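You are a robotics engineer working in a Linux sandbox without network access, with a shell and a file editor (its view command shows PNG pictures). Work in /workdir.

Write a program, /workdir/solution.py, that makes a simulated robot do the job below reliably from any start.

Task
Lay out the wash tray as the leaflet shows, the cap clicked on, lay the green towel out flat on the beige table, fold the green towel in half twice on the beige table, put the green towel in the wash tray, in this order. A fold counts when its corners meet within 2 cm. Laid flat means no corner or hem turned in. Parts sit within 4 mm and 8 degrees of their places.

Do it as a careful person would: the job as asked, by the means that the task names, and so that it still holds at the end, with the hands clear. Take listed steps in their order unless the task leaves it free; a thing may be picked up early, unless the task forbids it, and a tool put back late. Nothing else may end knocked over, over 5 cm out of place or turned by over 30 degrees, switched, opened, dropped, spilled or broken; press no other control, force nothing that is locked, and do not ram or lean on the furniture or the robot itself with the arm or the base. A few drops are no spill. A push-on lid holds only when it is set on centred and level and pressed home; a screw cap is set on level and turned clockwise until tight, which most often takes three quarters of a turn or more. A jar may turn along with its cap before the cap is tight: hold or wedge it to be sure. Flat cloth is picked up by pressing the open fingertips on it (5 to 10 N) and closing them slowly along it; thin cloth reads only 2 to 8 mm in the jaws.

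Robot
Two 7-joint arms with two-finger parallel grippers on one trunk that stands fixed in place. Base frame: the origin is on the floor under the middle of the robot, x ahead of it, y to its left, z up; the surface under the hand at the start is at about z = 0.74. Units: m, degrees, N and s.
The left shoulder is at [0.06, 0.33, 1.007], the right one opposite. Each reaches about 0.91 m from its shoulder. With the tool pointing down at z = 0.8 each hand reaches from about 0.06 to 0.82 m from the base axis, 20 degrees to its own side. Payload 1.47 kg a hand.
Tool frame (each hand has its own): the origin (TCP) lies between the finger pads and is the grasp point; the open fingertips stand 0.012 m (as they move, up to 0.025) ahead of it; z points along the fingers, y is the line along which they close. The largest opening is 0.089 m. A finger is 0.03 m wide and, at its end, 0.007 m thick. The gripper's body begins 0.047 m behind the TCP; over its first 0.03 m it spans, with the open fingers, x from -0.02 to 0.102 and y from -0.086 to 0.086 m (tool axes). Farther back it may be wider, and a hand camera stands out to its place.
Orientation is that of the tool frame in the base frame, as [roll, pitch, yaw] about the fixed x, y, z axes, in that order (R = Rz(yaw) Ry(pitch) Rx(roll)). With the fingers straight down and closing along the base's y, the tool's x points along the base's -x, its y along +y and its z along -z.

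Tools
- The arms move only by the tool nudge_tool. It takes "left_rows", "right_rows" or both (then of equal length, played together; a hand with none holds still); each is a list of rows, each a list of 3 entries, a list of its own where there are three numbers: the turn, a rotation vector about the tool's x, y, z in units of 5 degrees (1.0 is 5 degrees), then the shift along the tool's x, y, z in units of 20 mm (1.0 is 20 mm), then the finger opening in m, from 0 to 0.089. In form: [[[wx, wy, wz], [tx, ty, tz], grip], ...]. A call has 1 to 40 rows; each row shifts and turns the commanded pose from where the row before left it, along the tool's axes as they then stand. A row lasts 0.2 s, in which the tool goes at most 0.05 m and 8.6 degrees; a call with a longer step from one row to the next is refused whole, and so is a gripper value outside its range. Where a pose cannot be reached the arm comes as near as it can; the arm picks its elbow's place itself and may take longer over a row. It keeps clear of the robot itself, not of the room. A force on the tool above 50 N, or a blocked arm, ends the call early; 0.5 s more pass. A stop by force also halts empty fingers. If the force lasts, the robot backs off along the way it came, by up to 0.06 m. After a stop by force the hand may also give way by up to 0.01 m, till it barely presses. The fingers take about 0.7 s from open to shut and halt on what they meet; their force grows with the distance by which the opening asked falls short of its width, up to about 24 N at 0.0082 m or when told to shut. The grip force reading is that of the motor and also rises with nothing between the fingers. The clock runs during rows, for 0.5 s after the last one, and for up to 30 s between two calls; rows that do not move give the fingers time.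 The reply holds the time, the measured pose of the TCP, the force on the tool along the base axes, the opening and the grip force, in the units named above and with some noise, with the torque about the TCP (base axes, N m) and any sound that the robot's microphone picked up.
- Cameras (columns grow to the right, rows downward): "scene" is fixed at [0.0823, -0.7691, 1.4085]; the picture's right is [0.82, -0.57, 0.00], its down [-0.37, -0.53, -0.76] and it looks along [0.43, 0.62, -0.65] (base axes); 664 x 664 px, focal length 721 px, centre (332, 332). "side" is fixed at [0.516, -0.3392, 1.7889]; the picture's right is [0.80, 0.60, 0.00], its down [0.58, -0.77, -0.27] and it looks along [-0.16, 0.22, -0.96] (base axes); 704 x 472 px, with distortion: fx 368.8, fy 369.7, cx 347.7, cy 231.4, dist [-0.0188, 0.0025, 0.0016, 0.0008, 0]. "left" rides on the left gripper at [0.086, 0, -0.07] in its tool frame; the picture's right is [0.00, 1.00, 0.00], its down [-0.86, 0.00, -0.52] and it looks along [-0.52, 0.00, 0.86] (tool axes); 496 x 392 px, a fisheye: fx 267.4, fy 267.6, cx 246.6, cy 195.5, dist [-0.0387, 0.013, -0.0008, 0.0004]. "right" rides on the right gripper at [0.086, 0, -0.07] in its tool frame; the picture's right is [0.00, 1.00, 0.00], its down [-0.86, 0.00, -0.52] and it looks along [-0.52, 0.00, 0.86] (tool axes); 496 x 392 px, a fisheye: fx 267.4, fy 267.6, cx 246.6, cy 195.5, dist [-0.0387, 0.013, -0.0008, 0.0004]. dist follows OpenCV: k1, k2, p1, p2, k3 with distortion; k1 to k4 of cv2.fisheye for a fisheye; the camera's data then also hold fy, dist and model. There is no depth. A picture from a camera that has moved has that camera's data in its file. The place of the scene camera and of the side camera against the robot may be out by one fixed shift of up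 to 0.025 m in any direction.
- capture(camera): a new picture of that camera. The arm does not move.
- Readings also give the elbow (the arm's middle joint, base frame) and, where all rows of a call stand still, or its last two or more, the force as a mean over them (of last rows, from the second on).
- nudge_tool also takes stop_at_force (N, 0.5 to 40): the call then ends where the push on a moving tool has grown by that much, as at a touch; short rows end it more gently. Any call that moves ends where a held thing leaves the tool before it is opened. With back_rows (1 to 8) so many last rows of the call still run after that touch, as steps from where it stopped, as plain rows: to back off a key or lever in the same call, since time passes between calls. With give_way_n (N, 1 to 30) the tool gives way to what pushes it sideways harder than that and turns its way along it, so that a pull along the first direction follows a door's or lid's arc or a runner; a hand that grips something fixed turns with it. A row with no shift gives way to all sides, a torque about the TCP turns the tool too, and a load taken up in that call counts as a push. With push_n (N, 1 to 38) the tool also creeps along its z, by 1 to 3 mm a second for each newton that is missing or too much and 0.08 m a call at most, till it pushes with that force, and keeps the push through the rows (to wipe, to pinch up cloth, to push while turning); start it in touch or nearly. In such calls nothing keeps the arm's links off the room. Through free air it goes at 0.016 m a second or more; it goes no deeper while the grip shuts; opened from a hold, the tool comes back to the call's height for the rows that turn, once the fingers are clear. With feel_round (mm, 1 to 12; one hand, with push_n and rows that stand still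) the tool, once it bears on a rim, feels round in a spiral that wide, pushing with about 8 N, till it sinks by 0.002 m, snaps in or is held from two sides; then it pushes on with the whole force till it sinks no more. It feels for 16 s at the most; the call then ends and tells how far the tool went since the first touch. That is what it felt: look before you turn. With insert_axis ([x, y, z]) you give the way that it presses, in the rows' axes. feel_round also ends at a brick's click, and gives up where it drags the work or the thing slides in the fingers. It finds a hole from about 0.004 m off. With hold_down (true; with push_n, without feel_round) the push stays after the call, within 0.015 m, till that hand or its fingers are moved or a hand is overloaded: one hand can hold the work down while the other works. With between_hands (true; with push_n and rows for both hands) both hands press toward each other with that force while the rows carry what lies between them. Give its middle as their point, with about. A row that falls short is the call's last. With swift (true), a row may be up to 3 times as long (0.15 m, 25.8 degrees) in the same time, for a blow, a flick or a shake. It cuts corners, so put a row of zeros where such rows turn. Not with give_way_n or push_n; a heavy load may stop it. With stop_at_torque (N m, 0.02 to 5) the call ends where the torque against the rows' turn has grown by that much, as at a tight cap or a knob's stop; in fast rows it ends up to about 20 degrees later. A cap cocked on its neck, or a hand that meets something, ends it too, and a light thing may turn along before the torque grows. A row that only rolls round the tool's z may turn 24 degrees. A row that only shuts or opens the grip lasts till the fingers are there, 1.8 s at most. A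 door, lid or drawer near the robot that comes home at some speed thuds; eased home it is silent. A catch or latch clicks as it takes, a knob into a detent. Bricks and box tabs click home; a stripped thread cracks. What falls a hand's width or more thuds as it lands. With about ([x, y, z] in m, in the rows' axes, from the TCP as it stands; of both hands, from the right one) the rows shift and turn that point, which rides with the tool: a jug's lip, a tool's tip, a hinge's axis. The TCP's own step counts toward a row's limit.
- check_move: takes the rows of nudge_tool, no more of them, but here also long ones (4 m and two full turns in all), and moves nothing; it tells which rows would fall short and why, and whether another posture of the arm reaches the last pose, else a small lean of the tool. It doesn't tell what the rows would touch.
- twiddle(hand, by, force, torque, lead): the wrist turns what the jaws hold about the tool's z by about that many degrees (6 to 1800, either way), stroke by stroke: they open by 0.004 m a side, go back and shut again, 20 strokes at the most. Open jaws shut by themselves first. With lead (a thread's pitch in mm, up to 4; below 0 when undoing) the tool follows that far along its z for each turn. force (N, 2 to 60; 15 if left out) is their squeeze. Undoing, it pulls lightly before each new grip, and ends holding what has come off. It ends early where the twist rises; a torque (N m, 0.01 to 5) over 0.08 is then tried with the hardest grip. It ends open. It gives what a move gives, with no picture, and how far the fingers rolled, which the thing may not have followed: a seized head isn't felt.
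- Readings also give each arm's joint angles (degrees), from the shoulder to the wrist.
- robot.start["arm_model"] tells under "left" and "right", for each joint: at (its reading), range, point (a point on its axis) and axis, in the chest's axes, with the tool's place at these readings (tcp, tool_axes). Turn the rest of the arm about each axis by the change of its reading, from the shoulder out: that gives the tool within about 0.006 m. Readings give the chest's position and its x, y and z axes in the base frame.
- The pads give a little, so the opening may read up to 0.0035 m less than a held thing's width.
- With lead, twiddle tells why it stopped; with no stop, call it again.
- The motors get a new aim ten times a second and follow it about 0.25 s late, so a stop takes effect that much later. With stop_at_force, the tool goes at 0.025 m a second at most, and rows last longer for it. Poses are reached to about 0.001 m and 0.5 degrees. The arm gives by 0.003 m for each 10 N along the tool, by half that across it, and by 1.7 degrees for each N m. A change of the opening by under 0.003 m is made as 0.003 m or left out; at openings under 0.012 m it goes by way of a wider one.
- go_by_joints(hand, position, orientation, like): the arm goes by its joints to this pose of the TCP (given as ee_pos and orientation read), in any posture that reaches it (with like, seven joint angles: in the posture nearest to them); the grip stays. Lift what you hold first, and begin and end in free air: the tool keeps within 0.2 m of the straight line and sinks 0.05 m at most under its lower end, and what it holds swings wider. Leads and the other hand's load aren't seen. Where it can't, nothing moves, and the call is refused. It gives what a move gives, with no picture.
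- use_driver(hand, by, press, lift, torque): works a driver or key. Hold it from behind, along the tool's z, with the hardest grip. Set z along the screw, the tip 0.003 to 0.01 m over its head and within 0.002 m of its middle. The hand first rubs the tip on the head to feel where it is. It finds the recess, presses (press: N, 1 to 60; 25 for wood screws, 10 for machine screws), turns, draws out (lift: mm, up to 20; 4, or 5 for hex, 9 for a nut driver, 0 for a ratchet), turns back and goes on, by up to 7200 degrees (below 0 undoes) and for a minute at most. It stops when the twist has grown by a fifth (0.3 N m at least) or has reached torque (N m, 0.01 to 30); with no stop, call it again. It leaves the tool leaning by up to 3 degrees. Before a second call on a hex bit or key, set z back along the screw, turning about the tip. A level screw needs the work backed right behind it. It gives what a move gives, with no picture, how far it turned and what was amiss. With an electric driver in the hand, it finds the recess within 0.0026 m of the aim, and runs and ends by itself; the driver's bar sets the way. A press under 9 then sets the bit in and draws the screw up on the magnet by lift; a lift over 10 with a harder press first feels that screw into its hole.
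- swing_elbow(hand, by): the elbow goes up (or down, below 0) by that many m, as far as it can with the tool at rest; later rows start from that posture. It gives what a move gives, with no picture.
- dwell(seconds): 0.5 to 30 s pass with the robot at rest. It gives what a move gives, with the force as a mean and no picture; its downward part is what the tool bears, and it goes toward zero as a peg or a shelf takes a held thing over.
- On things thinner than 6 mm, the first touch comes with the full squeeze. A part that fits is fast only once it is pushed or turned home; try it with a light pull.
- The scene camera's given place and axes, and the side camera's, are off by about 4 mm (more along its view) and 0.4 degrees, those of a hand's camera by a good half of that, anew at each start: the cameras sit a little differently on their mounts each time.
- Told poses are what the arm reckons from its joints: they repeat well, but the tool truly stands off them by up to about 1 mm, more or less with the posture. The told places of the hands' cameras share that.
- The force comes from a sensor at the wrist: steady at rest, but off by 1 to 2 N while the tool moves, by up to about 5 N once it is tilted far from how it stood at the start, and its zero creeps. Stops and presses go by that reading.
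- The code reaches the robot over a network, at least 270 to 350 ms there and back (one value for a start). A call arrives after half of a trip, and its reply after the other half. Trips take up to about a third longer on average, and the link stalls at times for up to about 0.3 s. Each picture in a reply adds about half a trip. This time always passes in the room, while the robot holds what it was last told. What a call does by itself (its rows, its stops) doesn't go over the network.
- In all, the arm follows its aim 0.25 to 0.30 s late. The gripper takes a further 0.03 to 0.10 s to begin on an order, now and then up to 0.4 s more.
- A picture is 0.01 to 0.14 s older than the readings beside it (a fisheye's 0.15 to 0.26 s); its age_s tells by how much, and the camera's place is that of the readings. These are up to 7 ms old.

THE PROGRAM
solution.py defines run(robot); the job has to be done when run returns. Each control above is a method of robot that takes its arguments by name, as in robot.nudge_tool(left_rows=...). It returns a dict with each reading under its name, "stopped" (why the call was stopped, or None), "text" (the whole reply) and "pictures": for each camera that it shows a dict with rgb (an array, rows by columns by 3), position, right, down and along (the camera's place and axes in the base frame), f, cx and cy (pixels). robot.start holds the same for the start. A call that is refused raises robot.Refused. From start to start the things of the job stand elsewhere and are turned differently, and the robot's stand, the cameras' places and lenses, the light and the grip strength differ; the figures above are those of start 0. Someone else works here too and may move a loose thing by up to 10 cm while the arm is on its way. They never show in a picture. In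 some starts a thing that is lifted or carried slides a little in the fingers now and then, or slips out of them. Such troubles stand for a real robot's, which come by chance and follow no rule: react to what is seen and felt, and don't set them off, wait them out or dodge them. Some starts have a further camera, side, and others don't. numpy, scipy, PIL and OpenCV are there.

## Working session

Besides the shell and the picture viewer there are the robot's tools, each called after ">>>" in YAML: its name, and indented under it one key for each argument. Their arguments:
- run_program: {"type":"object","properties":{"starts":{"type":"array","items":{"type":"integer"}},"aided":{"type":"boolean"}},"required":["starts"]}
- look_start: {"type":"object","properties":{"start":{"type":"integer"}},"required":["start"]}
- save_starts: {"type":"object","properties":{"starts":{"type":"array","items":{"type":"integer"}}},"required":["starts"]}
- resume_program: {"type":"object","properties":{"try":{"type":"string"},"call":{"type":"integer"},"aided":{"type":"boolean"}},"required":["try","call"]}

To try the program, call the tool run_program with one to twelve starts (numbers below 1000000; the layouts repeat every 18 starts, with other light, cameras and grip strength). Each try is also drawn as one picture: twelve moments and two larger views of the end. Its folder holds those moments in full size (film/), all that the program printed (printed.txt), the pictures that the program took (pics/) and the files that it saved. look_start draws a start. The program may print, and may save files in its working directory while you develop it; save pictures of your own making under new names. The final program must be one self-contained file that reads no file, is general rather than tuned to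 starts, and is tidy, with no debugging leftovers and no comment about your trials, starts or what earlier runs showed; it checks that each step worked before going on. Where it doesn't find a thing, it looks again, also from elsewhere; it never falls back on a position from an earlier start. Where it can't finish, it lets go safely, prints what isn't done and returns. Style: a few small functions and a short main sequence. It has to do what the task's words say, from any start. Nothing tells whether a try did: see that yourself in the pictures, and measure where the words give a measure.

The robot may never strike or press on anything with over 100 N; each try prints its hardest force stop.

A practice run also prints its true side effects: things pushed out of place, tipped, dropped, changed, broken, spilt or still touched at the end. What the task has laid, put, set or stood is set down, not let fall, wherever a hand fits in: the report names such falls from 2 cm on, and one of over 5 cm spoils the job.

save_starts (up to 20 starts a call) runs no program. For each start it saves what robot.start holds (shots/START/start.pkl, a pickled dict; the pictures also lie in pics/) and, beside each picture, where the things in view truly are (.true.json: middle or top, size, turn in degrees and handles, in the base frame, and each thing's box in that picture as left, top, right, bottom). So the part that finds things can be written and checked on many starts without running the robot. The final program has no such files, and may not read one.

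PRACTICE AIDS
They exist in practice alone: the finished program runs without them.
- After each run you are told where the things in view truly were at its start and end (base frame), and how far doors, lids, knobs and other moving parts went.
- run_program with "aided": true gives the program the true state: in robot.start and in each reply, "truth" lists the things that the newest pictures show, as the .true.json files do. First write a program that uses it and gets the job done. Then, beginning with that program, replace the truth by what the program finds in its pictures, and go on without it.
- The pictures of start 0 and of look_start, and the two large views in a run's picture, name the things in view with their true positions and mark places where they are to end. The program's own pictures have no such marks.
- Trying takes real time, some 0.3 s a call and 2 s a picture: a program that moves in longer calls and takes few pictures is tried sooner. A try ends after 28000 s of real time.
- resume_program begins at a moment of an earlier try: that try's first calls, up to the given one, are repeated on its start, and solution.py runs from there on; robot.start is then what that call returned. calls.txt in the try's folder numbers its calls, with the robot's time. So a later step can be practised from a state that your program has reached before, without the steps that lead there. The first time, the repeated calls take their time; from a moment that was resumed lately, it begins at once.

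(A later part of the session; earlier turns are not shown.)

>>> run_program:
  starts: [119,120,121,123,124,125,126,128,130,131,135,136]

```text
start 119: the program ran to its end; ended at 726 s after 336 calls; force stops 0; side effects: none; picture: runs/040_start119/film.png
truly, at the start (base frame, m): white soap dish middle [0.502, -0.132, 0.749], turned -99.0 degrees; pink soap middle [0.658, 0.016, 0.753], turned -110.0 degrees; orange hand scrubber middle [0.798, 0.063, 0.755], turned 128.0 degrees; yellow lotion bottle middle [0.745, 0.203, 0.793], turned 105.0 degrees; white push cap middle [0.762, -0.02, 0.751], turned -54.0 degrees; green towel middle [0.443, 0.064, 0.765], its own corners [[0.426, 0.044, 0.743], [0.371, -0.03, 0.75], [0.455, 0.159, 0.743], [0.519, -0.002, 0.745]], 23% lying open; beige table top [0.647, 0.183, 0.74], turned 90.0 degrees; wash tray top [0.451, -0.39, 0.746], turned 90.0 degrees; pink fridge bottle middle [0.545, 0.26, 0.815], turned 90.0 degrees; short bottle brush middle [0.372, 0.295, 0.806], turned -90.0 degrees; steel brush cup middle [0.45, 0.25, 0.77], turned -90.0 degrees; pink fridge bottle middle [0.64, 0.26, 0.815], turned 90.0 degrees; small yellow funnel middle [0.45, 0.34, 0.775], turned 90.0 degrees; wash tray middle [0.495, -0.39, 0.754], turned -90.0 degrees; pink fridge bottle middle [0.64, 0.35, 0.815], turned 90.0 degrees; black funnel peg middle [0.395, 0.425, 0.795], turned -90.0 degrees
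truly, at the end (base frame, m): white soap dish middle [0.602, -0.305, 0.769], turned -90.0 degrees; pink soap middle [0.601, -0.306, 0.777], turned -90.0 degrees; orange hand scrubber middle [0.603, -0.399, 0.773], turned 90.0 degrees; yellow lotion bottle middle [0.601, -0.481, 0.801], turned -89.0 degrees; white push cap middle [0.601, -0.481, 0.853], turned -43.0 degrees; green towel middle [0.448, -0.353, 0.76], its own corners [[0.381, -0.261, 0.749], [0.381, -0.271, 0.757], [0.38, -0.255, 0.76], [0.378, -0.266, 0.771]], 26% lying open; beige table top [0.647, 0.183, 0.74], turned 90.0 degrees; wash tray top [0.451, -0.39, 0.746], turned 90.0 degrees; black funnel peg middle [0.395, 0.48, 0.795], turned -90.0 degrees; short bottle brush middle [0.372, 0.295, 0.806], turned -90.0 degrees; white bottle peg middle [0.395, 0.54, 0.803], turned -90.0 degrees; small yellow funnel middle [0.45, 0.34, 0.775], turned 90.0 degrees; pink fridge bottle middle [0.545, 0.26, 0.815], turned 90.0 degrees; steel brush cup middle [0.45, 0.25, 0.77], turned -90.0 degrees; peg strip middle [0.395, 0.55, 0.75], turned -90.0 degrees; small yellow funnel middle [0.545, 0.35, 0.775], turned 90.0 degrees

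start 120: the program ran to its end; ended at 880 s after 384 calls; force stops 0; side effects: none; picture: runs/040_start120/film.png
truly, at the start (base frame, m): white soap dish middle [0.538, 0.004, 0.749], turned -165.0 degrees; pink soap middle [0.68, 0.042, 0.753], turned -38.0 degrees; orange hand scrubber middle [0.556, 0.261, 0.755], turned 130.0 degrees; yellow lotion bottle middle [0.675, 0.171, 0.793], turned 89.0 degrees; white push cap middle [0.758, 0.26, 0.751], turned 71.0 degrees; green towel middle [0.426, 0.104, 0.764], its own corners [[0.425, 0.089, 0.743], [0.364, 0.004, 0.754], [0.385, 0.215, 0.743], [0.53, 0.055, 0.747]], 25% lying open; beige table top [0.598, 0.282, 0.74], turned 90.0 degrees; wash tray top [0.401, -0.29, 0.746], turned 90.0 degrees; wash tray middle [0.445, -0.29, 0.754], turned -90.0 degrees; pink fridge bottle middle [0.495, 0.36, 0.815], turned 90.0 degrees; steel brush cup middle [0.4, 0.35, 0.77], turned -90.0 degrees; pink fridge bottle middle [0.59, 0.36, 0.815], turned 90.0 degrees; short bottle brush middle [0.322, 0.395, 0.806], turned -90.0 degrees; wash tray leaflet middle [0.758, -0.235, 0.873], turned -93.0 degrees; small yellow funnel middle [0.4, 0.44, 0.775], turned 90.0 degrees; pink fridge bottle middle [0.59, 0.45, 0.815], turned 90.0 degrees
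truly, at the end (base frame, m): white soap dish middle [0.553, -0.203, 0.769], turned -89.0 degrees; pink soap middle [0.553, -0.204, 0.777], turned -89.0 degrees; orange hand scrubber middle [0.555, -0.297, 0.773], turned 90.0 degrees; yellow lotion bottle middle [0.555, -0.379, 0.801], turned -89.0 degrees; white push cap middle [0.555, -0.379, 0.853], turned 164.0 degrees; green towel middle [0.398, -0.246, 0.76], its own corners [[0.333, -0.155, 0.761], [0.333, -0.167, 0.768], [0.333, -0.155, 0.75], [0.332, -0.161, 0.755]], 25% lying open; beige table top [0.598, 0.282, 0.74], turned 90.0 degrees; wash tray top [0.403, -0.29, 0.746], turned 91.0 degrees; pink fridge bottle middle [0.495, 0.36, 0.815], turned 90.0 degrees; short bottle brush middle [0.322, 0.395, 0.806], turned -90.0 degrees; steel brush cup middle [0.4, 0.35, 0.77], turned -90.0 degrees; small yellow funnel middle [0.4, 0.44, 0.775], turned 90.0 degrees; black funnel peg middle [0.345, 0.525, 0.795], turned -90.0 degrees; pink fridge bottle middle [0.59, 0.36, 0.815], turned 90.0 degrees; pink fridge bottle middle [0.59, 0.45, 0.815], turned 90.0 degrees; black funnel peg middle [0.345, 0.58, 0.795], turned -90.0 degrees

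start 121: the program ran to its end; ended at 770 s after 338 calls; force stops 0; side effects: none; picture: runs/040_start121/film.png
truly, at the start (base frame, m): white soap dish middle [0.419, -0.151, 0.749], turned -121.0 degrees; pink soap middle [0.588, 0.092, 0.753], turned 10.0 degrees; orange hand scrubber middle [0.679, 0.201, 0.755], turned -15.0 degrees; yellow lotion bottle middle [0.621, -0.044, 0.793], turned 78.0 degrees; white push cap middle [0.713, -0.026, 0.751], turned 136.0 degrees; green towel middle [0.362, 0.037, 0.764], its own corners [[0.355, 0.019, 0.743], [0.259, -0.024, 0.75], [0.39, 0.126, 0.743], [0.437, -0.068, 0.744]], 25% lying open; beige table top [0.547, 0.183, 0.74], turned 90.0 degrees; wash tray top [0.351, -0.39, 0.746], turned 90.0 degrees; pink fridge bottle middle [0.445, 0.26, 0.815], turned 90.0 degrees; pink fridge bottle middle [0.54, 0.26, 0.815], turned 90.0 degrees; pink fridge bottle middle [0.54, 0.35, 0.815], turned 90.0 degrees; steel brush cup middle [0.35, 0.25, 0.77], turned -90.0 degrees; short bottle brush middle [0.272, 0.295, 0.806], turned -90.0 degrees; small yellow funnel middle [0.445, 0.35, 0.775], turned 90.0 degrees; small yellow funnel middle [0.35, 0.34, 0.775], turned 90.0 degrees; wash tray middle [0.395, -0.39, 0.754], turned -90.0 degrees
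truly, at the end (base frame, m): white soap dish middle [0.502, -0.304, 0.769], turned -89.0 degrees; pink soap middle [0.502, -0.302, 0.777], turned -89.0 degrees; orange hand scrubber middle [0.504, -0.398, 0.773], turned 91.0 degrees; yellow lotion bottle middle [0.504, -0.48, 0.801], turned -86.0 degrees; white push cap middle [0.504, -0.48, 0.853], turned -50.0 degrees; green towel middle [0.352, -0.353, 0.761], its own corners [[0.286, -0.263, 0.749], [0.292, -0.27, 0.755], [0.292, -0.255, 0.764], [0.285, -0.264, 0.772]], 26% lying open; beige table top [0.547, 0.183, 0.74], turned 90.0 degrees; wash tray top [0.352, -0.391, 0.746], turned 90.0 degrees; pink fridge bottle middle [0.445, 0.26, 0.815], turned 90.0 degrees; black funnel peg middle [0.295, 0.425, 0.795], turned -90.0 degrees; pink fridge bottle middle [0.54, 0.35, 0.815], turned 90.0 degrees; black funnel peg middle [0.295, 0.48, 0.795], turned -90.0 degrees; small yellow funnel middle [0.35, 0.34, 0.775], turned 90.0 degrees; short bottle brush middle [0.272, 0.295, 0.806], turned -90.0 degrees; white bottle peg middle [0.295, 0.54, 0.803], turned -90.0 degrees; small yellow funnel middle [0.445, 0.35, 0.775], turned 90.0 degrees

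start 123: the program ran to its end; ended at 738 s after 322 calls; force stops 0; side effects: none; picture: runs/040_start123/film.png
truly, at the start (base frame, m): white soap dish middle [0.586, -0.116, 0.749], turned 8.0 degrees; pink soap middle [0.569, 0.136, 0.753], turned -162.0 degrees; orange hand scrubber middle [0.577, 0.042, 0.755], turned -90.0 degrees; yellow lotion bottle middle [0.713, 0.164, 0.793], turned -31.0 degrees; white push cap middle [0.44, 0.228, 0.751], turned -151.0 degrees; green towel middle [0.313, 0.087, 0.764], its own corners [[0.318, 0.073, 0.743], [0.255, -0.011, 0.754], [0.29, 0.169, 0.743], [0.43, 0.042, 0.743]], 22% lying open; beige table top [0.547, 0.233, 0.74], turned 90.0 degrees; wash tray top [0.351, -0.34, 0.746], turned 90.0 degrees; pink fridge bottle middle [0.445, 0.31, 0.815], turned 90.0 degrees; pink fridge bottle middle [0.54, 0.31, 0.815], turned 90.0 degrees; wash tray middle [0.395, -0.34, 0.754], turned -90.0 degrees; steel brush cup middle [0.35, 0.3, 0.77], turned -90.0 degrees; pink fridge bottle middle [0.54, 0.4, 0.815], turned 90.0 degrees; short bottle brush middle [0.272, 0.345, 0.806], turned -90.0 degrees; small yellow funnel middle [0.35, 0.39, 0.775], turned 90.0 degrees; small yellow funnel middle [0.445, 0.4, 0.775], turned 90.0 degrees
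truly, at the end (base frame, m): white soap dish middle [0.501, -0.253, 0.769], turned 90.0 degrees; pink soap middle [0.501, -0.256, 0.777], turned -90.0 degrees; orange hand scrubber middle [0.502, -0.348, 0.773], turned 90.0 degrees; yellow lotion bottle middle [0.502, -0.429, 0.801], turned -91.0 degrees; white push cap middle [0.502, -0.429, 0.853], turned -56.0 degrees; green towel middle [0.343, -0.296, 0.758], its own corners [[0.275, -0.205, 0.749], [0.276, -0.204, 0.756], [0.278, -0.203, 0.765], [0.279, -0.213, 0.774]], 25% lying open; beige table top [0.547, 0.233, 0.74], turned 90.0 degrees; wash tray top [0.351, -0.339, 0.746], turned 90.0 degrees; pink fridge bottle middle [0.445, 0.31, 0.815], turned 90.0 degrees; pink fridge bottle middle [0.54, 0.4, 0.815], turned 90.0 degrees; black funnel peg middle [0.295, 0.475, 0.795], turned -90.0 degrees; short bottle brush middle [0.272, 0.345, 0.806], turned -90.0 degrees; small yellow funnel middle [0.35, 0.39, 0.775], turned 90.0 degrees; pink fridge bottle middle [0.54, 0.31, 0.815], turned 90.0 degrees; small yellow funnel middle [0.445, 0.4, 0.775], turned 90.0 degrees; steel brush cup middle [0.35, 0.3, 0.77], turned -90.0 degrees

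start 124: the program ran to its end; ended at 694 s after 303 calls; force stops 0; side effects: none; picture: runs/040_start124/film.png
truly, at the start (base frame, m): white soap dish middle [0.442, -0.108, 0.749], turned -32.0 degrees; pink soap middle [0.567, -0.047, 0.753], turned 43.0 degrees; orange hand scrubber middle [0.739, 0.038, 0.755], turned -80.0 degrees; yellow lotion bottle middle [0.502, 0.183, 0.793], turned 4.0 degrees; white push cap middle [0.67, 0.219, 0.751], turned -155.0 degrees; green towel middle [0.352, 0.04, 0.766], its own corners [[0.343, 0.029, 0.743], [0.275, -0.041, 0.75], [0.377, 0.127, 0.743], [0.444, -0.034, 0.743]], 23% lying open; beige table top [0.547, 0.183, 0.74], turned 90.0 degrees; wash tray top [0.351, -0.39, 0.746], turned 90.0 degrees; wash tray leaflet middle [0.737, -0.279, 0.873], turned -92.0 degrees; pink fridge bottle middle [0.445, 0.26, 0.815], turned 90.0 degrees; pink fridge bottle middle [0.54, 0.26, 0.815], turned 90.0 degrees; wash tray middle [0.395, -0.39, 0.754], turned -90.0 degrees; pink fridge bottle middle [0.54, 0.35, 0.815], turned 90.0 degrees; steel brush cup middle [0.35, 0.25, 0.77], turned -90.0 degrees; short bottle brush middle [0.272, 0.295, 0.806], turned -90.0 degrees; small yellow funnel middle [0.445, 0.35, 0.775], turned 90.0 degrees
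truly, at the end (base frame, m): white soap dish middle [0.5, -0.306, 0.769], turned -90.0 degrees; pink soap middle [0.499, -0.305, 0.777], turned 90.0 degrees; orange hand scrubber middle [0.501, -0.397, 0.773], turned 90.0 degrees; yellow lotion bottle middle [0.501, -0.481, 0.801], turned -92.0 degrees; white push cap middle [0.501, -0.481, 0.853], turned 43.0 degrees; green towel middle [0.345, -0.346, 0.759], its own corners [[0.273, -0.259, 0.749], [0.277, -0.257, 0.755], [0.279, -0.254, 0.761], [0.274, -0.263, 0.771]], 25% lying open; beige table top [0.547, 0.183, 0.74], turned 90.0 degrees; wash tray top [0.351, -0.39, 0.746], turned 90.0 degrees; pink fridge bottle middle [0.445, 0.26, 0.815], turned 90.0 degrees; black funnel peg middle [0.295, 0.425, 0.795], turned -90.0 degrees; pink fridge bottle middle [0.54, 0.35, 0.815], turned 90.0 degrees; black funnel peg middle [0.295, 0.48, 0.795], turned -90.0 degrees; small yellow funnel middle [0.35, 0.34, 0.775], turned 90.0 degrees; short bottle brush middle [0.272, 0.295, 0.806], turned -90.0 degrees; white bottle peg middle [0.295, 0.54, 0.803], turned -90.0 degrees; small yellow funnel middle [0.445, 0.35, 0.775], turned 90.0 degrees

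start 125: the program ran to its end; ended at 970 s after 425 calls; force stops 0; side effects: none; picture: runs/040_start125/film.png
truly, at the start (base frame, m): white soap dish middle [0.477, -0.015, 0.749], turned 143.0 degrees; pink soap middle [0.659, 0.322, 0.753], turned 48.0 degrees; orange hand scrubber middle [0.592, 0.107, 0.755], turned -120.0 degrees; yellow lotion bottle middle [0.743, 0.092, 0.793], turned -112.0 degrees; white push cap middle [0.56, 0.208, 0.751], turned -164.0 degrees; green towel middle [0.329, 0.128, 0.762], its own corners [[0.323, 0.107, 0.743], [0.254, 0.036, 0.751], [0.342, 0.224, 0.743], [0.435, 0.051, 0.744]], 26% lying open; beige table top [0.547, 0.283, 0.74], turned 90.0 degrees; wash tray top [0.351, -0.29, 0.746], turned 90.0 degrees; pink fridge bottle middle [0.445, 0.36, 0.815], turned 90.0 degrees; pink fridge bottle middle [0.54, 0.36, 0.815], turned 90.0 degrees; steel brush cup middle [0.35, 0.35, 0.77], turned -90.0 degrees; wash tray middle [0.395, -0.29, 0.754], turned -90.0 degrees; short bottle brush middle [0.272, 0.395, 0.806], turned -90.0 degrees; pink fridge bottle middle [0.54, 0.45, 0.815], turned 90.0 degrees; small yellow funnel middle [0.35, 0.44, 0.775], turned 90.0 degrees; small yellow funnel middle [0.445, 0.45, 0.775], turned 90.0 degrees
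truly, at the end (base frame, m): white soap dish middle [0.504, -0.205, 0.769], turned 90.0 degrees; pink soap middle [0.504, -0.206, 0.777], turned -90.0 degrees; orange hand scrubber middle [0.506, -0.298, 0.773], turned -90.0 degrees; yellow lotion bottle middle [0.505, -0.38, 0.801], turned -91.0 degrees; white push cap middle [0.505, -0.38, 0.853], turned -166.0 degrees; green towel middle [0.352, -0.247, 0.759], its own corners [[0.296, -0.154, 0.749], [0.283, -0.153, 0.758], [0.293, -0.153, 0.763], [0.284, -0.164, 0.774]], 25% lying open; beige table top [0.547, 0.283, 0.74], turned 90.0 degrees; wash tray top [0.354, -0.289, 0.746], turned 90.0 degrees; pink fridge bottle middle [0.445, 0.36, 0.815], turned 90.0 degrees; pink fridge bottle middle [0.54, 0.36, 0.815], turned 90.0 degrees; pink fridge bottle middle [0.54, 0.45, 0.815], turned 90.0 degrees; short bottle brush middle [0.272, 0.395, 0.806], turned -90.0 degrees; steel brush cup middle [0.35, 0.35, 0.77], turned -90.0 degrees; small yellow funnel middle [0.35, 0.44, 0.775], turned 90.0 degrees; black funnel peg middle [0.295, 0.525, 0.795], turned -90.0 degrees; small yellow funnel middle [0.445, 0.45, 0.775], turned 90.0 degrees

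start 126: the program ran to its end; ended at 728 s after 317 calls; force stops 0; side effects: none; picture: runs/040_start126/film.png
truly, at the start (base frame, m): white soap dish middle [0.528, -0.166, 0.749], turned -150.0 degrees; pink soap middle [0.727, 0.026, 0.753], turned -154.0 degrees; orange hand scrubber middle [0.603, -0.041, 0.755], turned -97.0 degrees; yellow lotion bottle middle [0.631, 0.252, 0.793], turned -22.0 degrees; white push cap middle [0.737, -0.072, 0.751], turned 62.0 degrees; green towel middle [0.339, 0.038, 0.766], its own corners [[0.343, 0.023, 0.743], [0.319, -0.077, 0.755], [0.277, 0.118, 0.743], [0.441, 0.013, 0.753]], 23% lying open; beige table top [0.547, 0.183, 0.74], turned 90.0 degrees; wash tray top [0.351, -0.39, 0.746], turned 90.0 degrees; pink fridge bottle middle [0.445, 0.26, 0.815], turned 90.0 degrees; pink fridge bottle middle [0.54, 0.26, 0.815], turned 90.0 degrees; steel brush cup middle [0.35, 0.25, 0.77], turned -90.0 degrees; pink fridge bottle middle [0.54, 0.35, 0.815], turned 90.0 degrees; small yellow funnel middle [0.445, 0.35, 0.775], turned 90.0 degrees; short bottle brush middle [0.272, 0.295, 0.806], turned -90.0 degrees; small yellow funnel middle [0.35, 0.34, 0.775], turned 90.0 degrees; wash tray middle [0.395, -0.39, 0.754], turned -90.0 degrees
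truly, at the end (base frame, m): white soap dish middle [0.5, -0.304, 0.769], turned -90.0 degrees; pink soap middle [0.5, -0.304, 0.777], turned -89.0 degrees; orange hand scrubber middle [0.503, -0.398, 0.773], turned -90.0 degrees; yellow lotion bottle middle [0.502, -0.48, 0.801], turned -93.0 degrees; white push cap middle [0.502, -0.48, 0.853], turned 73.0 degrees; green towel middle [0.346, -0.346, 0.76], its own corners [[0.282, -0.256, 0.749], [0.283, -0.254, 0.755], [0.285, -0.254, 0.769], [0.287, -0.261, 0.771]], 25% lying open; beige table top [0.547, 0.183, 0.74], turned 90.0 degrees; wash tray top [0.351, -0.39, 0.746], turned 90.0 degrees; pink fridge bottle middle [0.445, 0.26, 0.815], turned 90.0 degrees; black funnel peg middle [0.295, 0.425, 0.795], turned -90.0 degrees; pink fridge bottle middle [0.54, 0.35, 0.815], turned 90.0 degrees; small yellow funnel middle [0.35, 0.34, 0.775], turned 90.0 degrees; short bottle brush middle [0.272, 0.295, 0.806], turned -90.0 degrees; small yellow funnel middle [0.445, 0.35, 0.775], turned 90.0 degrees; pink fridge bottle middle [0.54, 0.26, 0.815], turned 90.0 degrees; wash tray middle [0.396, -0.39, 0.754], turned -90.0 degrees

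start 128: the program ran to its end; ended at 697 s after 325 calls; force stops 0; side effects: none; picture: runs/040_start128/film.png
truly, at the start (base frame, m): white soap dish middle [0.517, -0.094, 0.749], turned 129.0 degrees; pink soap middle [0.63, -0.05, 0.753], turned -67.0 degrees; orange hand scrubber middle [0.719, 0.065, 0.755], turned -66.0 degrees; yellow lotion bottle middle [0.665, 0.193, 0.793], turned -108.0 degrees; white push cap middle [0.628, -0.159, 0.751], turned -112.0 degrees; green towel middle [0.395, 0.036, 0.763], its own corners [[0.404, 0.023, 0.743], [0.356, -0.074, 0.751], [0.348, 0.12, 0.743], [0.509, -0.004, 0.744]], 24% lying open; beige table top [0.547, 0.183, 0.74], turned 90.0 degrees; wash tray top [0.351, -0.39, 0.746], turned 90.0 degrees; pink fridge bottle middle [0.445, 0.26, 0.815], turned 90.0 degrees; pink fridge bottle middle [0.54, 0.26, 0.815], turned 90.0 degrees; steel brush cup middle [0.35, 0.25, 0.77], turned -90.0 degrees; wash tray leaflet middle [0.766, -0.333, 0.873], turned -90.0 degrees; pink fridge bottle middle [0.54, 0.35, 0.815], turned 90.0 degrees; wash tray middle [0.395, -0.39, 0.754], turned -90.0 degrees; small yellow funnel middle [0.445, 0.35, 0.775], turned 90.0 degrees; short bottle brush middle [0.272, 0.295, 0.806], turned -90.0 degrees
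truly, at the end (base frame, m): white soap dish middle [0.502, -0.304, 0.769], turned 90.0 degrees; pink soap middle [0.501, -0.305, 0.777], turned -89.0 degrees; orange hand scrubber middle [0.502, -0.397, 0.773], turned 90.0 degrees; yellow lotion bottle middle [0.503, -0.479, 0.801], turned -92.0 degrees; white push cap middle [0.503, -0.479, 0.853], turned -34.0 degrees; green towel middle [0.354, -0.348, 0.759], its own corners [[0.28, -0.261, 0.749], [0.281, -0.268, 0.755], [0.287, -0.257, 0.76], [0.275, -0.266, 0.768]], 26% lying open; beige table top [0.547, 0.183, 0.74], turned 90.0 degrees; wash tray top [0.352, -0.391, 0.746], turned 90.0 degrees; pink fridge bottle middle [0.445, 0.26, 0.815], turned 90.0 degrees; black funnel peg middle [0.295, 0.425, 0.795], turned -90.0 degrees; pink fridge bottle middle [0.54, 0.35, 0.815], turned 90.0 degrees; black funnel peg middle [0.295, 0.48, 0.795], turned -90.0 degrees; small yellow funnel middle [0.35, 0.34, 0.775], turned 90.0 degrees; short bottle brush middle [0.272, 0.295, 0.806], turned -90.0 degrees; white bottle peg middle [0.295, 0.54, 0.803], turned -90.0 degrees; small yellow funnel middle [0.445, 0.35, 0.775], turned 90.0 degrees

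start 130: the program ran to its end; ended at 673 s after 311 calls; force stops 0; side effects: none; picture: runs/040_start130/film.png
truly, at the start (base frame, m): white soap dish middle [0.57, -0.219, 0.749], turned 161.0 degrees; pink soap middle [0.862, -0.022, 0.753], turned -93.0 degrees; orange hand scrubber middle [0.654, 0.01, 0.755], turned -104.0 degrees; yellow lotion bottle middle [0.757, 0.058, 0.793], turned 47.0 degrees; white push cap middle [0.711, -0.078, 0.751], turned -62.0 degrees; green towel middle [0.445, -0.024, 0.761], its own corners [[0.448, -0.047, 0.743], [0.383, -0.134, 0.751], [0.428, 0.036, 0.743], [0.564, -0.083, 0.749]], 27% lying open; beige table top [0.647, 0.133, 0.74], turned 90.0 degrees; wash tray top [0.451, -0.44, 0.746], turned 90.0 degrees; pink fridge bottle middle [0.545, 0.21, 0.815], turned 90.0 degrees; short bottle brush middle [0.372, 0.245, 0.806], turned -90.0 degrees; steel brush cup middle [0.45, 0.2, 0.77], turned -90.0 degrees; wash tray middle [0.495, -0.44, 0.754], turned -90.0 degrees; small yellow funnel middle [0.45, 0.29, 0.775], turned 90.0 degrees; pink fridge bottle middle [0.64, 0.21, 0.815], turned 90.0 degrees; black funnel peg middle [0.395, 0.375, 0.795], turned -90.0 degrees; small yellow funnel middle [0.545, 0.3, 0.775], turned 90.0 degrees
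truly, at the end (base frame, m): white soap dish middle [0.603, -0.355, 0.769], turned 90.0 degrees; pink soap middle [0.604, -0.355, 0.777], turned -90.0 degrees; orange hand scrubber middle [0.604, -0.449, 0.773], turned -89.0 degrees; yellow lotion bottle middle [0.604, -0.53, 0.801], turned -90.0 degrees; white push cap middle [0.604, -0.53, 0.853], turned -46.0 degrees; green towel middle [0.455, -0.395, 0.76], its own corners [[0.39, -0.311, 0.77], [0.396, -0.304, 0.76], [0.389, -0.309, 0.755], [0.392, -0.304, 0.749]], 24% lying open; beige table top [0.647, 0.133, 0.74], turned 90.0 degrees; wash tray top [0.453, -0.441, 0.746], turned 90.0 degrees; black funnel peg middle [0.395, 0.375, 0.795], turned -90.0 degrees; black funnel peg middle [0.395, 0.43, 0.795], turned -90.0 degrees; white bottle peg middle [0.395, 0.49, 0.803], turned -90.0 degrees; white bottle peg middle [0.395, 0.555, 0.803], turned -90.0 degrees; short bottle brush middle [0.372, 0.245, 0.806], turned -90.0 degrees; peg strip middle [0.395, 0.5, 0.75], turned -90.0 degrees; small yellow funnel middle [0.45, 0.29, 0.775], turned 90.0 degrees; pink fridge bottle middle [0.545, 0.21, 0.815], turned 90.0 degrees

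start 131: the program ran to its end; ended at 1059 s after 443 calls; force stops 0; side effects: none; picture: runs/040_start131/film.png
truly, at the start (base frame, m): white soap dish middle [0.514, -0.004, 0.749], turned 155.0 degrees; pink soap middle [0.809, 0.14, 0.753], turned -98.0 degrees; orange hand scrubber middle [0.633, -0.015, 0.755], turned -154.0 degrees; yellow lotion bottle middle [0.67, 0.114, 0.793], turned 104.0 degrees; white push cap middle [0.659, 0.302, 0.751], turned 119.0 degrees; green towel middle [0.511, 0.214, 0.764], its own corners [[0.502, 0.199, 0.743], [0.429, 0.133, 0.751], [0.525, 0.322, 0.743], [0.598, 0.139, 0.747]], 24% lying open; beige table top [0.647, 0.333, 0.74], turned 90.0 degrees; wash tray top [0.451, -0.24, 0.746], turned 90.0 degrees; pink fridge bottle middle [0.545, 0.41, 0.815], turned 90.0 degrees; steel brush cup middle [0.45, 0.4, 0.77], turned -90.0 degrees; short bottle brush middle [0.372, 0.445, 0.806], turned -90.0 degrees; pink fridge bottle middle [0.64, 0.41, 0.815], turned 90.0 degrees; small yellow funnel middle [0.45, 0.49, 0.775], turned 90.0 degrees; small yellow funnel middle [0.545, 0.5, 0.775], turned 90.0 degrees; pink fridge bottle middle [0.64, 0.5, 0.815], turned 90.0 degrees; black funnel peg middle [0.395, 0.575, 0.795], turned -90.0 degrees
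truly, at the end (base frame, m): white soap dish middle [0.602, -0.155, 0.769], turned 90.0 degrees; pink soap middle [0.602, -0.155, 0.777], turned -89.0 degrees; orange hand scrubber middle [0.605, -0.248, 0.773], turned -89.0 degrees; yellow lotion bottle middle [0.604, -0.33, 0.801], turned -86.0 degrees; white push cap middle [0.604, -0.33, 0.853], turned -98.0 degrees; green towel middle [0.446, -0.194, 0.761], its own corners [[0.373, -0.125, 0.756], [0.384, -0.11, 0.751], [0.434, -0.119, 0.76], [0.404, -0.108, 0.782]], 23% lying open; beige table top [0.647, 0.333, 0.74], turned 90.0 degrees; wash tray top [0.453, -0.241, 0.746], turned 90.0 degrees; short bottle brush middle [0.372, 0.445, 0.806], turned -90.0 degrees; pink fridge bottle middle [0.545, 0.41, 0.815], turned 90.0 degrees; steel brush cup middle [0.45, 0.4, 0.77], turned -90.0 degrees; small yellow funnel middle [0.45, 0.49, 0.775], turned 90.0 degrees; black funnel peg middle [0.395, 0.575, 0.795], turned -90.0 degrees; pink fridge bottle middle [0.64, 0.41, 0.815], turned 90.0 degrees; black funnel peg middle [0.395, 0.63, 0.795], turned -90.0 degrees; small yellow funnel middle [0.545, 0.5, 0.775], turned 90.0 degrees

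start 135: the program ran to its end; ended at 738 s after 330 calls; force stops 0; side effects: none; picture: runs/040_start135/film.png
truly, at the start (base frame, m): white soap dish middle [0.704, -0.003, 0.749], turned -134.0 degrees; pink soap middle [0.568, -0.092, 0.753], turned -21.0 degrees; orange hand scrubber middle [0.559, 0.031, 0.755], turned 121.0 degrees; yellow lotion bottle middle [0.66, 0.244, 0.793], turned -1.0 degrees; white push cap middle [0.661, 0.149, 0.751], turned 12.0 degrees; green towel middle [0.363, 0.024, 0.764], its own corners [[0.367, 0.01, 0.743], [0.303, -0.077, 0.751], [0.331, 0.104, 0.743], [0.48, -0.028, 0.743]], 24% lying open; beige table top [0.547, 0.183, 0.74], turned 90.0 degrees; wash tray top [0.351, -0.39, 0.746], turned 90.0 degrees; pink fridge bottle middle [0.445, 0.26, 0.815], turned 90.0 degrees; pink fridge bottle middle [0.54, 0.26, 0.815], turned 90.0 degrees; steel brush cup middle [0.35, 0.25, 0.77], turned -90.0 degrees; pink fridge bottle middle [0.54, 0.35, 0.815], turned 90.0 degrees; wash tray middle [0.395, -0.39, 0.754], turned -90.0 degrees; short bottle brush middle [0.272, 0.295, 0.806], turned -90.0 degrees; small yellow funnel middle [0.445, 0.35, 0.775], turned 90.0 degrees; small yellow funnel middle [0.35, 0.34, 0.775], turned 90.0 degrees
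truly, at the end (base frame, m): white soap dish middle [0.501, -0.305, 0.769], turned -90.0 degrees; pink soap middle [0.502, -0.306, 0.777], turned -90.0 degrees; orange hand scrubber middle [0.503, -0.399, 0.773], turned 90.0 degrees; yellow lotion bottle middle [0.503, -0.48, 0.801], turned -87.0 degrees; white push cap middle [0.503, -0.48, 0.853], turned 163.0 degrees; green towel middle [0.348, -0.347, 0.759], its own corners [[0.283, -0.256, 0.749], [0.282, -0.258, 0.755], [0.279, -0.254, 0.762], [0.281, -0.266, 0.772]], 26% lying open; beige table top [0.547, 0.183, 0.74], turned 90.0 degrees; wash tray top [0.351, -0.39, 0.746], turned 90.0 degrees; pink fridge bottle middle [0.445, 0.26, 0.815], turned 90.0 degrees; black funnel peg middle [0.295, 0.425, 0.795], turned -90.0 degrees; pink fridge bottle middle [0.54, 0.35, 0.815], turned 90.0 degrees; black funnel peg middle [0.295, 0.48, 0.795], turned -90.0 degrees; small yellow funnel middle [0.35, 0.34, 0.775], turned 90.0 degrees; white bottle peg middle [0.295, 0.54, 0.803], turned -90.0 degrees; short bottle brush middle [0.272, 0.295, 0.806], turned -90.0 degrees; small yellow funnel middle [0.445, 0.35, 0.775], turned 90.0 degrees

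start 136: the program ran to its end; ended at 1753 s after 696 calls; force stops 0; side effects: none; picture: runs/040_start136/film.png
truly, at the start (base frame, m): white soap dish middle [0.714, -0.108, 0.749], turned 102.0 degrees; pink soap middle [0.508, -0.226, 0.753], turned -38.0 degrees; orange hand scrubber middle [0.723, 0.006, 0.755], turned 20.0 degrees; yellow lotion bottle middle [0.635, 0.049, 0.793], turned -127.0 degrees; white push cap middle [0.628, 0.138, 0.751], turned -99.0 degrees; green towel middle [0.428, 0.0, 0.766], its own corners [[0.427, -0.013, 0.743], [0.365, -0.095, 0.755], [0.425, 0.071, 0.743], [0.538, -0.047, 0.743]], 21% lying open; beige table top [0.597, 0.133, 0.74], turned 90.0 degrees; wash tray top [0.401, -0.44, 0.746], turned 90.0 degrees; pink fridge bottle middle [0.495, 0.21, 0.815], turned 90.0 degrees; steel brush cup middle [0.4, 0.2, 0.77], turned -90.0 degrees; short bottle brush middle [0.322, 0.245, 0.806], turned -90.0 degrees; pink fridge bottle middle [0.59, 0.21, 0.815], turned 90.0 degrees; small yellow funnel middle [0.4, 0.29, 0.775], turned 90.0 degrees; wash tray middle [0.445, -0.44, 0.754], turned -90.0 degrees; pink fridge bottle middle [0.59, 0.3, 0.815], turned 90.0 degrees; small yellow funnel middle [0.495, 0.3, 0.775], turned 90.0 degrees
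truly, at the end (base frame, m): white soap dish middle [0.55, -0.354, 0.769], turned 90.0 degrees; pink soap middle [0.55, -0.354, 0.777], turned -90.0 degrees; orange hand scrubber middle [0.553, -0.448, 0.773], turned 90.0 degrees; yellow lotion bottle middle [0.552, -0.53, 0.801], turned -94.0 degrees; white push cap middle [0.552, -0.53, 0.853], turned -75.0 degrees; green towel middle [0.397, -0.397, 0.76], its own corners [[0.325, -0.314, 0.768], [0.336, -0.304, 0.761], [0.332, -0.309, 0.756], [0.325, -0.306, 0.749]], 25% lying open; beige table top [0.597, 0.133, 0.74], turned 90.0 degrees; wash tray top [0.401, -0.44, 0.746], turned 90.0 degrees; black funnel peg middle [0.345, 0.375, 0.795], turned -90.0 degrees; black funnel peg middle [0.345, 0.43, 0.795], turned -90.0 degrees; white bottle peg middle [0.345, 0.49, 0.803], turned -90.0 degrees; white bottle peg middle [0.345, 0.555, 0.803], turned -90.0 degrees; small yellow funnel middle [0.4, 0.29, 0.775], turned 90.0 degrees; pink fridge bottle middle [0.495, 0.21, 0.815], turned 90.0 degrees; short bottle brush middle [0.322, 0.245, 0.806], turned -90.0 degrees; peg strip middle [0.345, 0.5, 0.75], turned -90.0 degrees
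```

```bash
cd /workdir; cmp solution.py final_a.py && echo same; ls runs | tail -15; for d in runs/040_*; do echo "== $d"; tail -n 5 $d/printed.txt; done; ls runs/040_start131 runs/040_start131/film; ls runs/040_start131/pics | wc -l
```

```text
same
038_start118
038_start122
039_start117
040_start119
040_start120
040_start121
040_start123
040_start124
040_start125
040_start126
040_start128
040_start130
040_start131
040_start135
040_start136
== runs/040_start119
== runs/040_start120
== runs/040_start121
== runs/040_start123
== runs/040_start124
== runs/040_start125
== runs/040_start126
== runs/040_start128
== runs/040_start130
== runs/040_start131
== runs/040_start135
== runs/040_start136
runs/040_start131:
calls.txt
film
film.png
pics
printed.txt
solution.py

runs/040_start131/film:
00_0s.png
01_40s.png
02_76s.png
03_121s.png
04_176s.png
05_254s.png
06_355s.png
07_494s.png
08_684s.png
09_801s.png
10_936s.png
11_1059s.png
136
```

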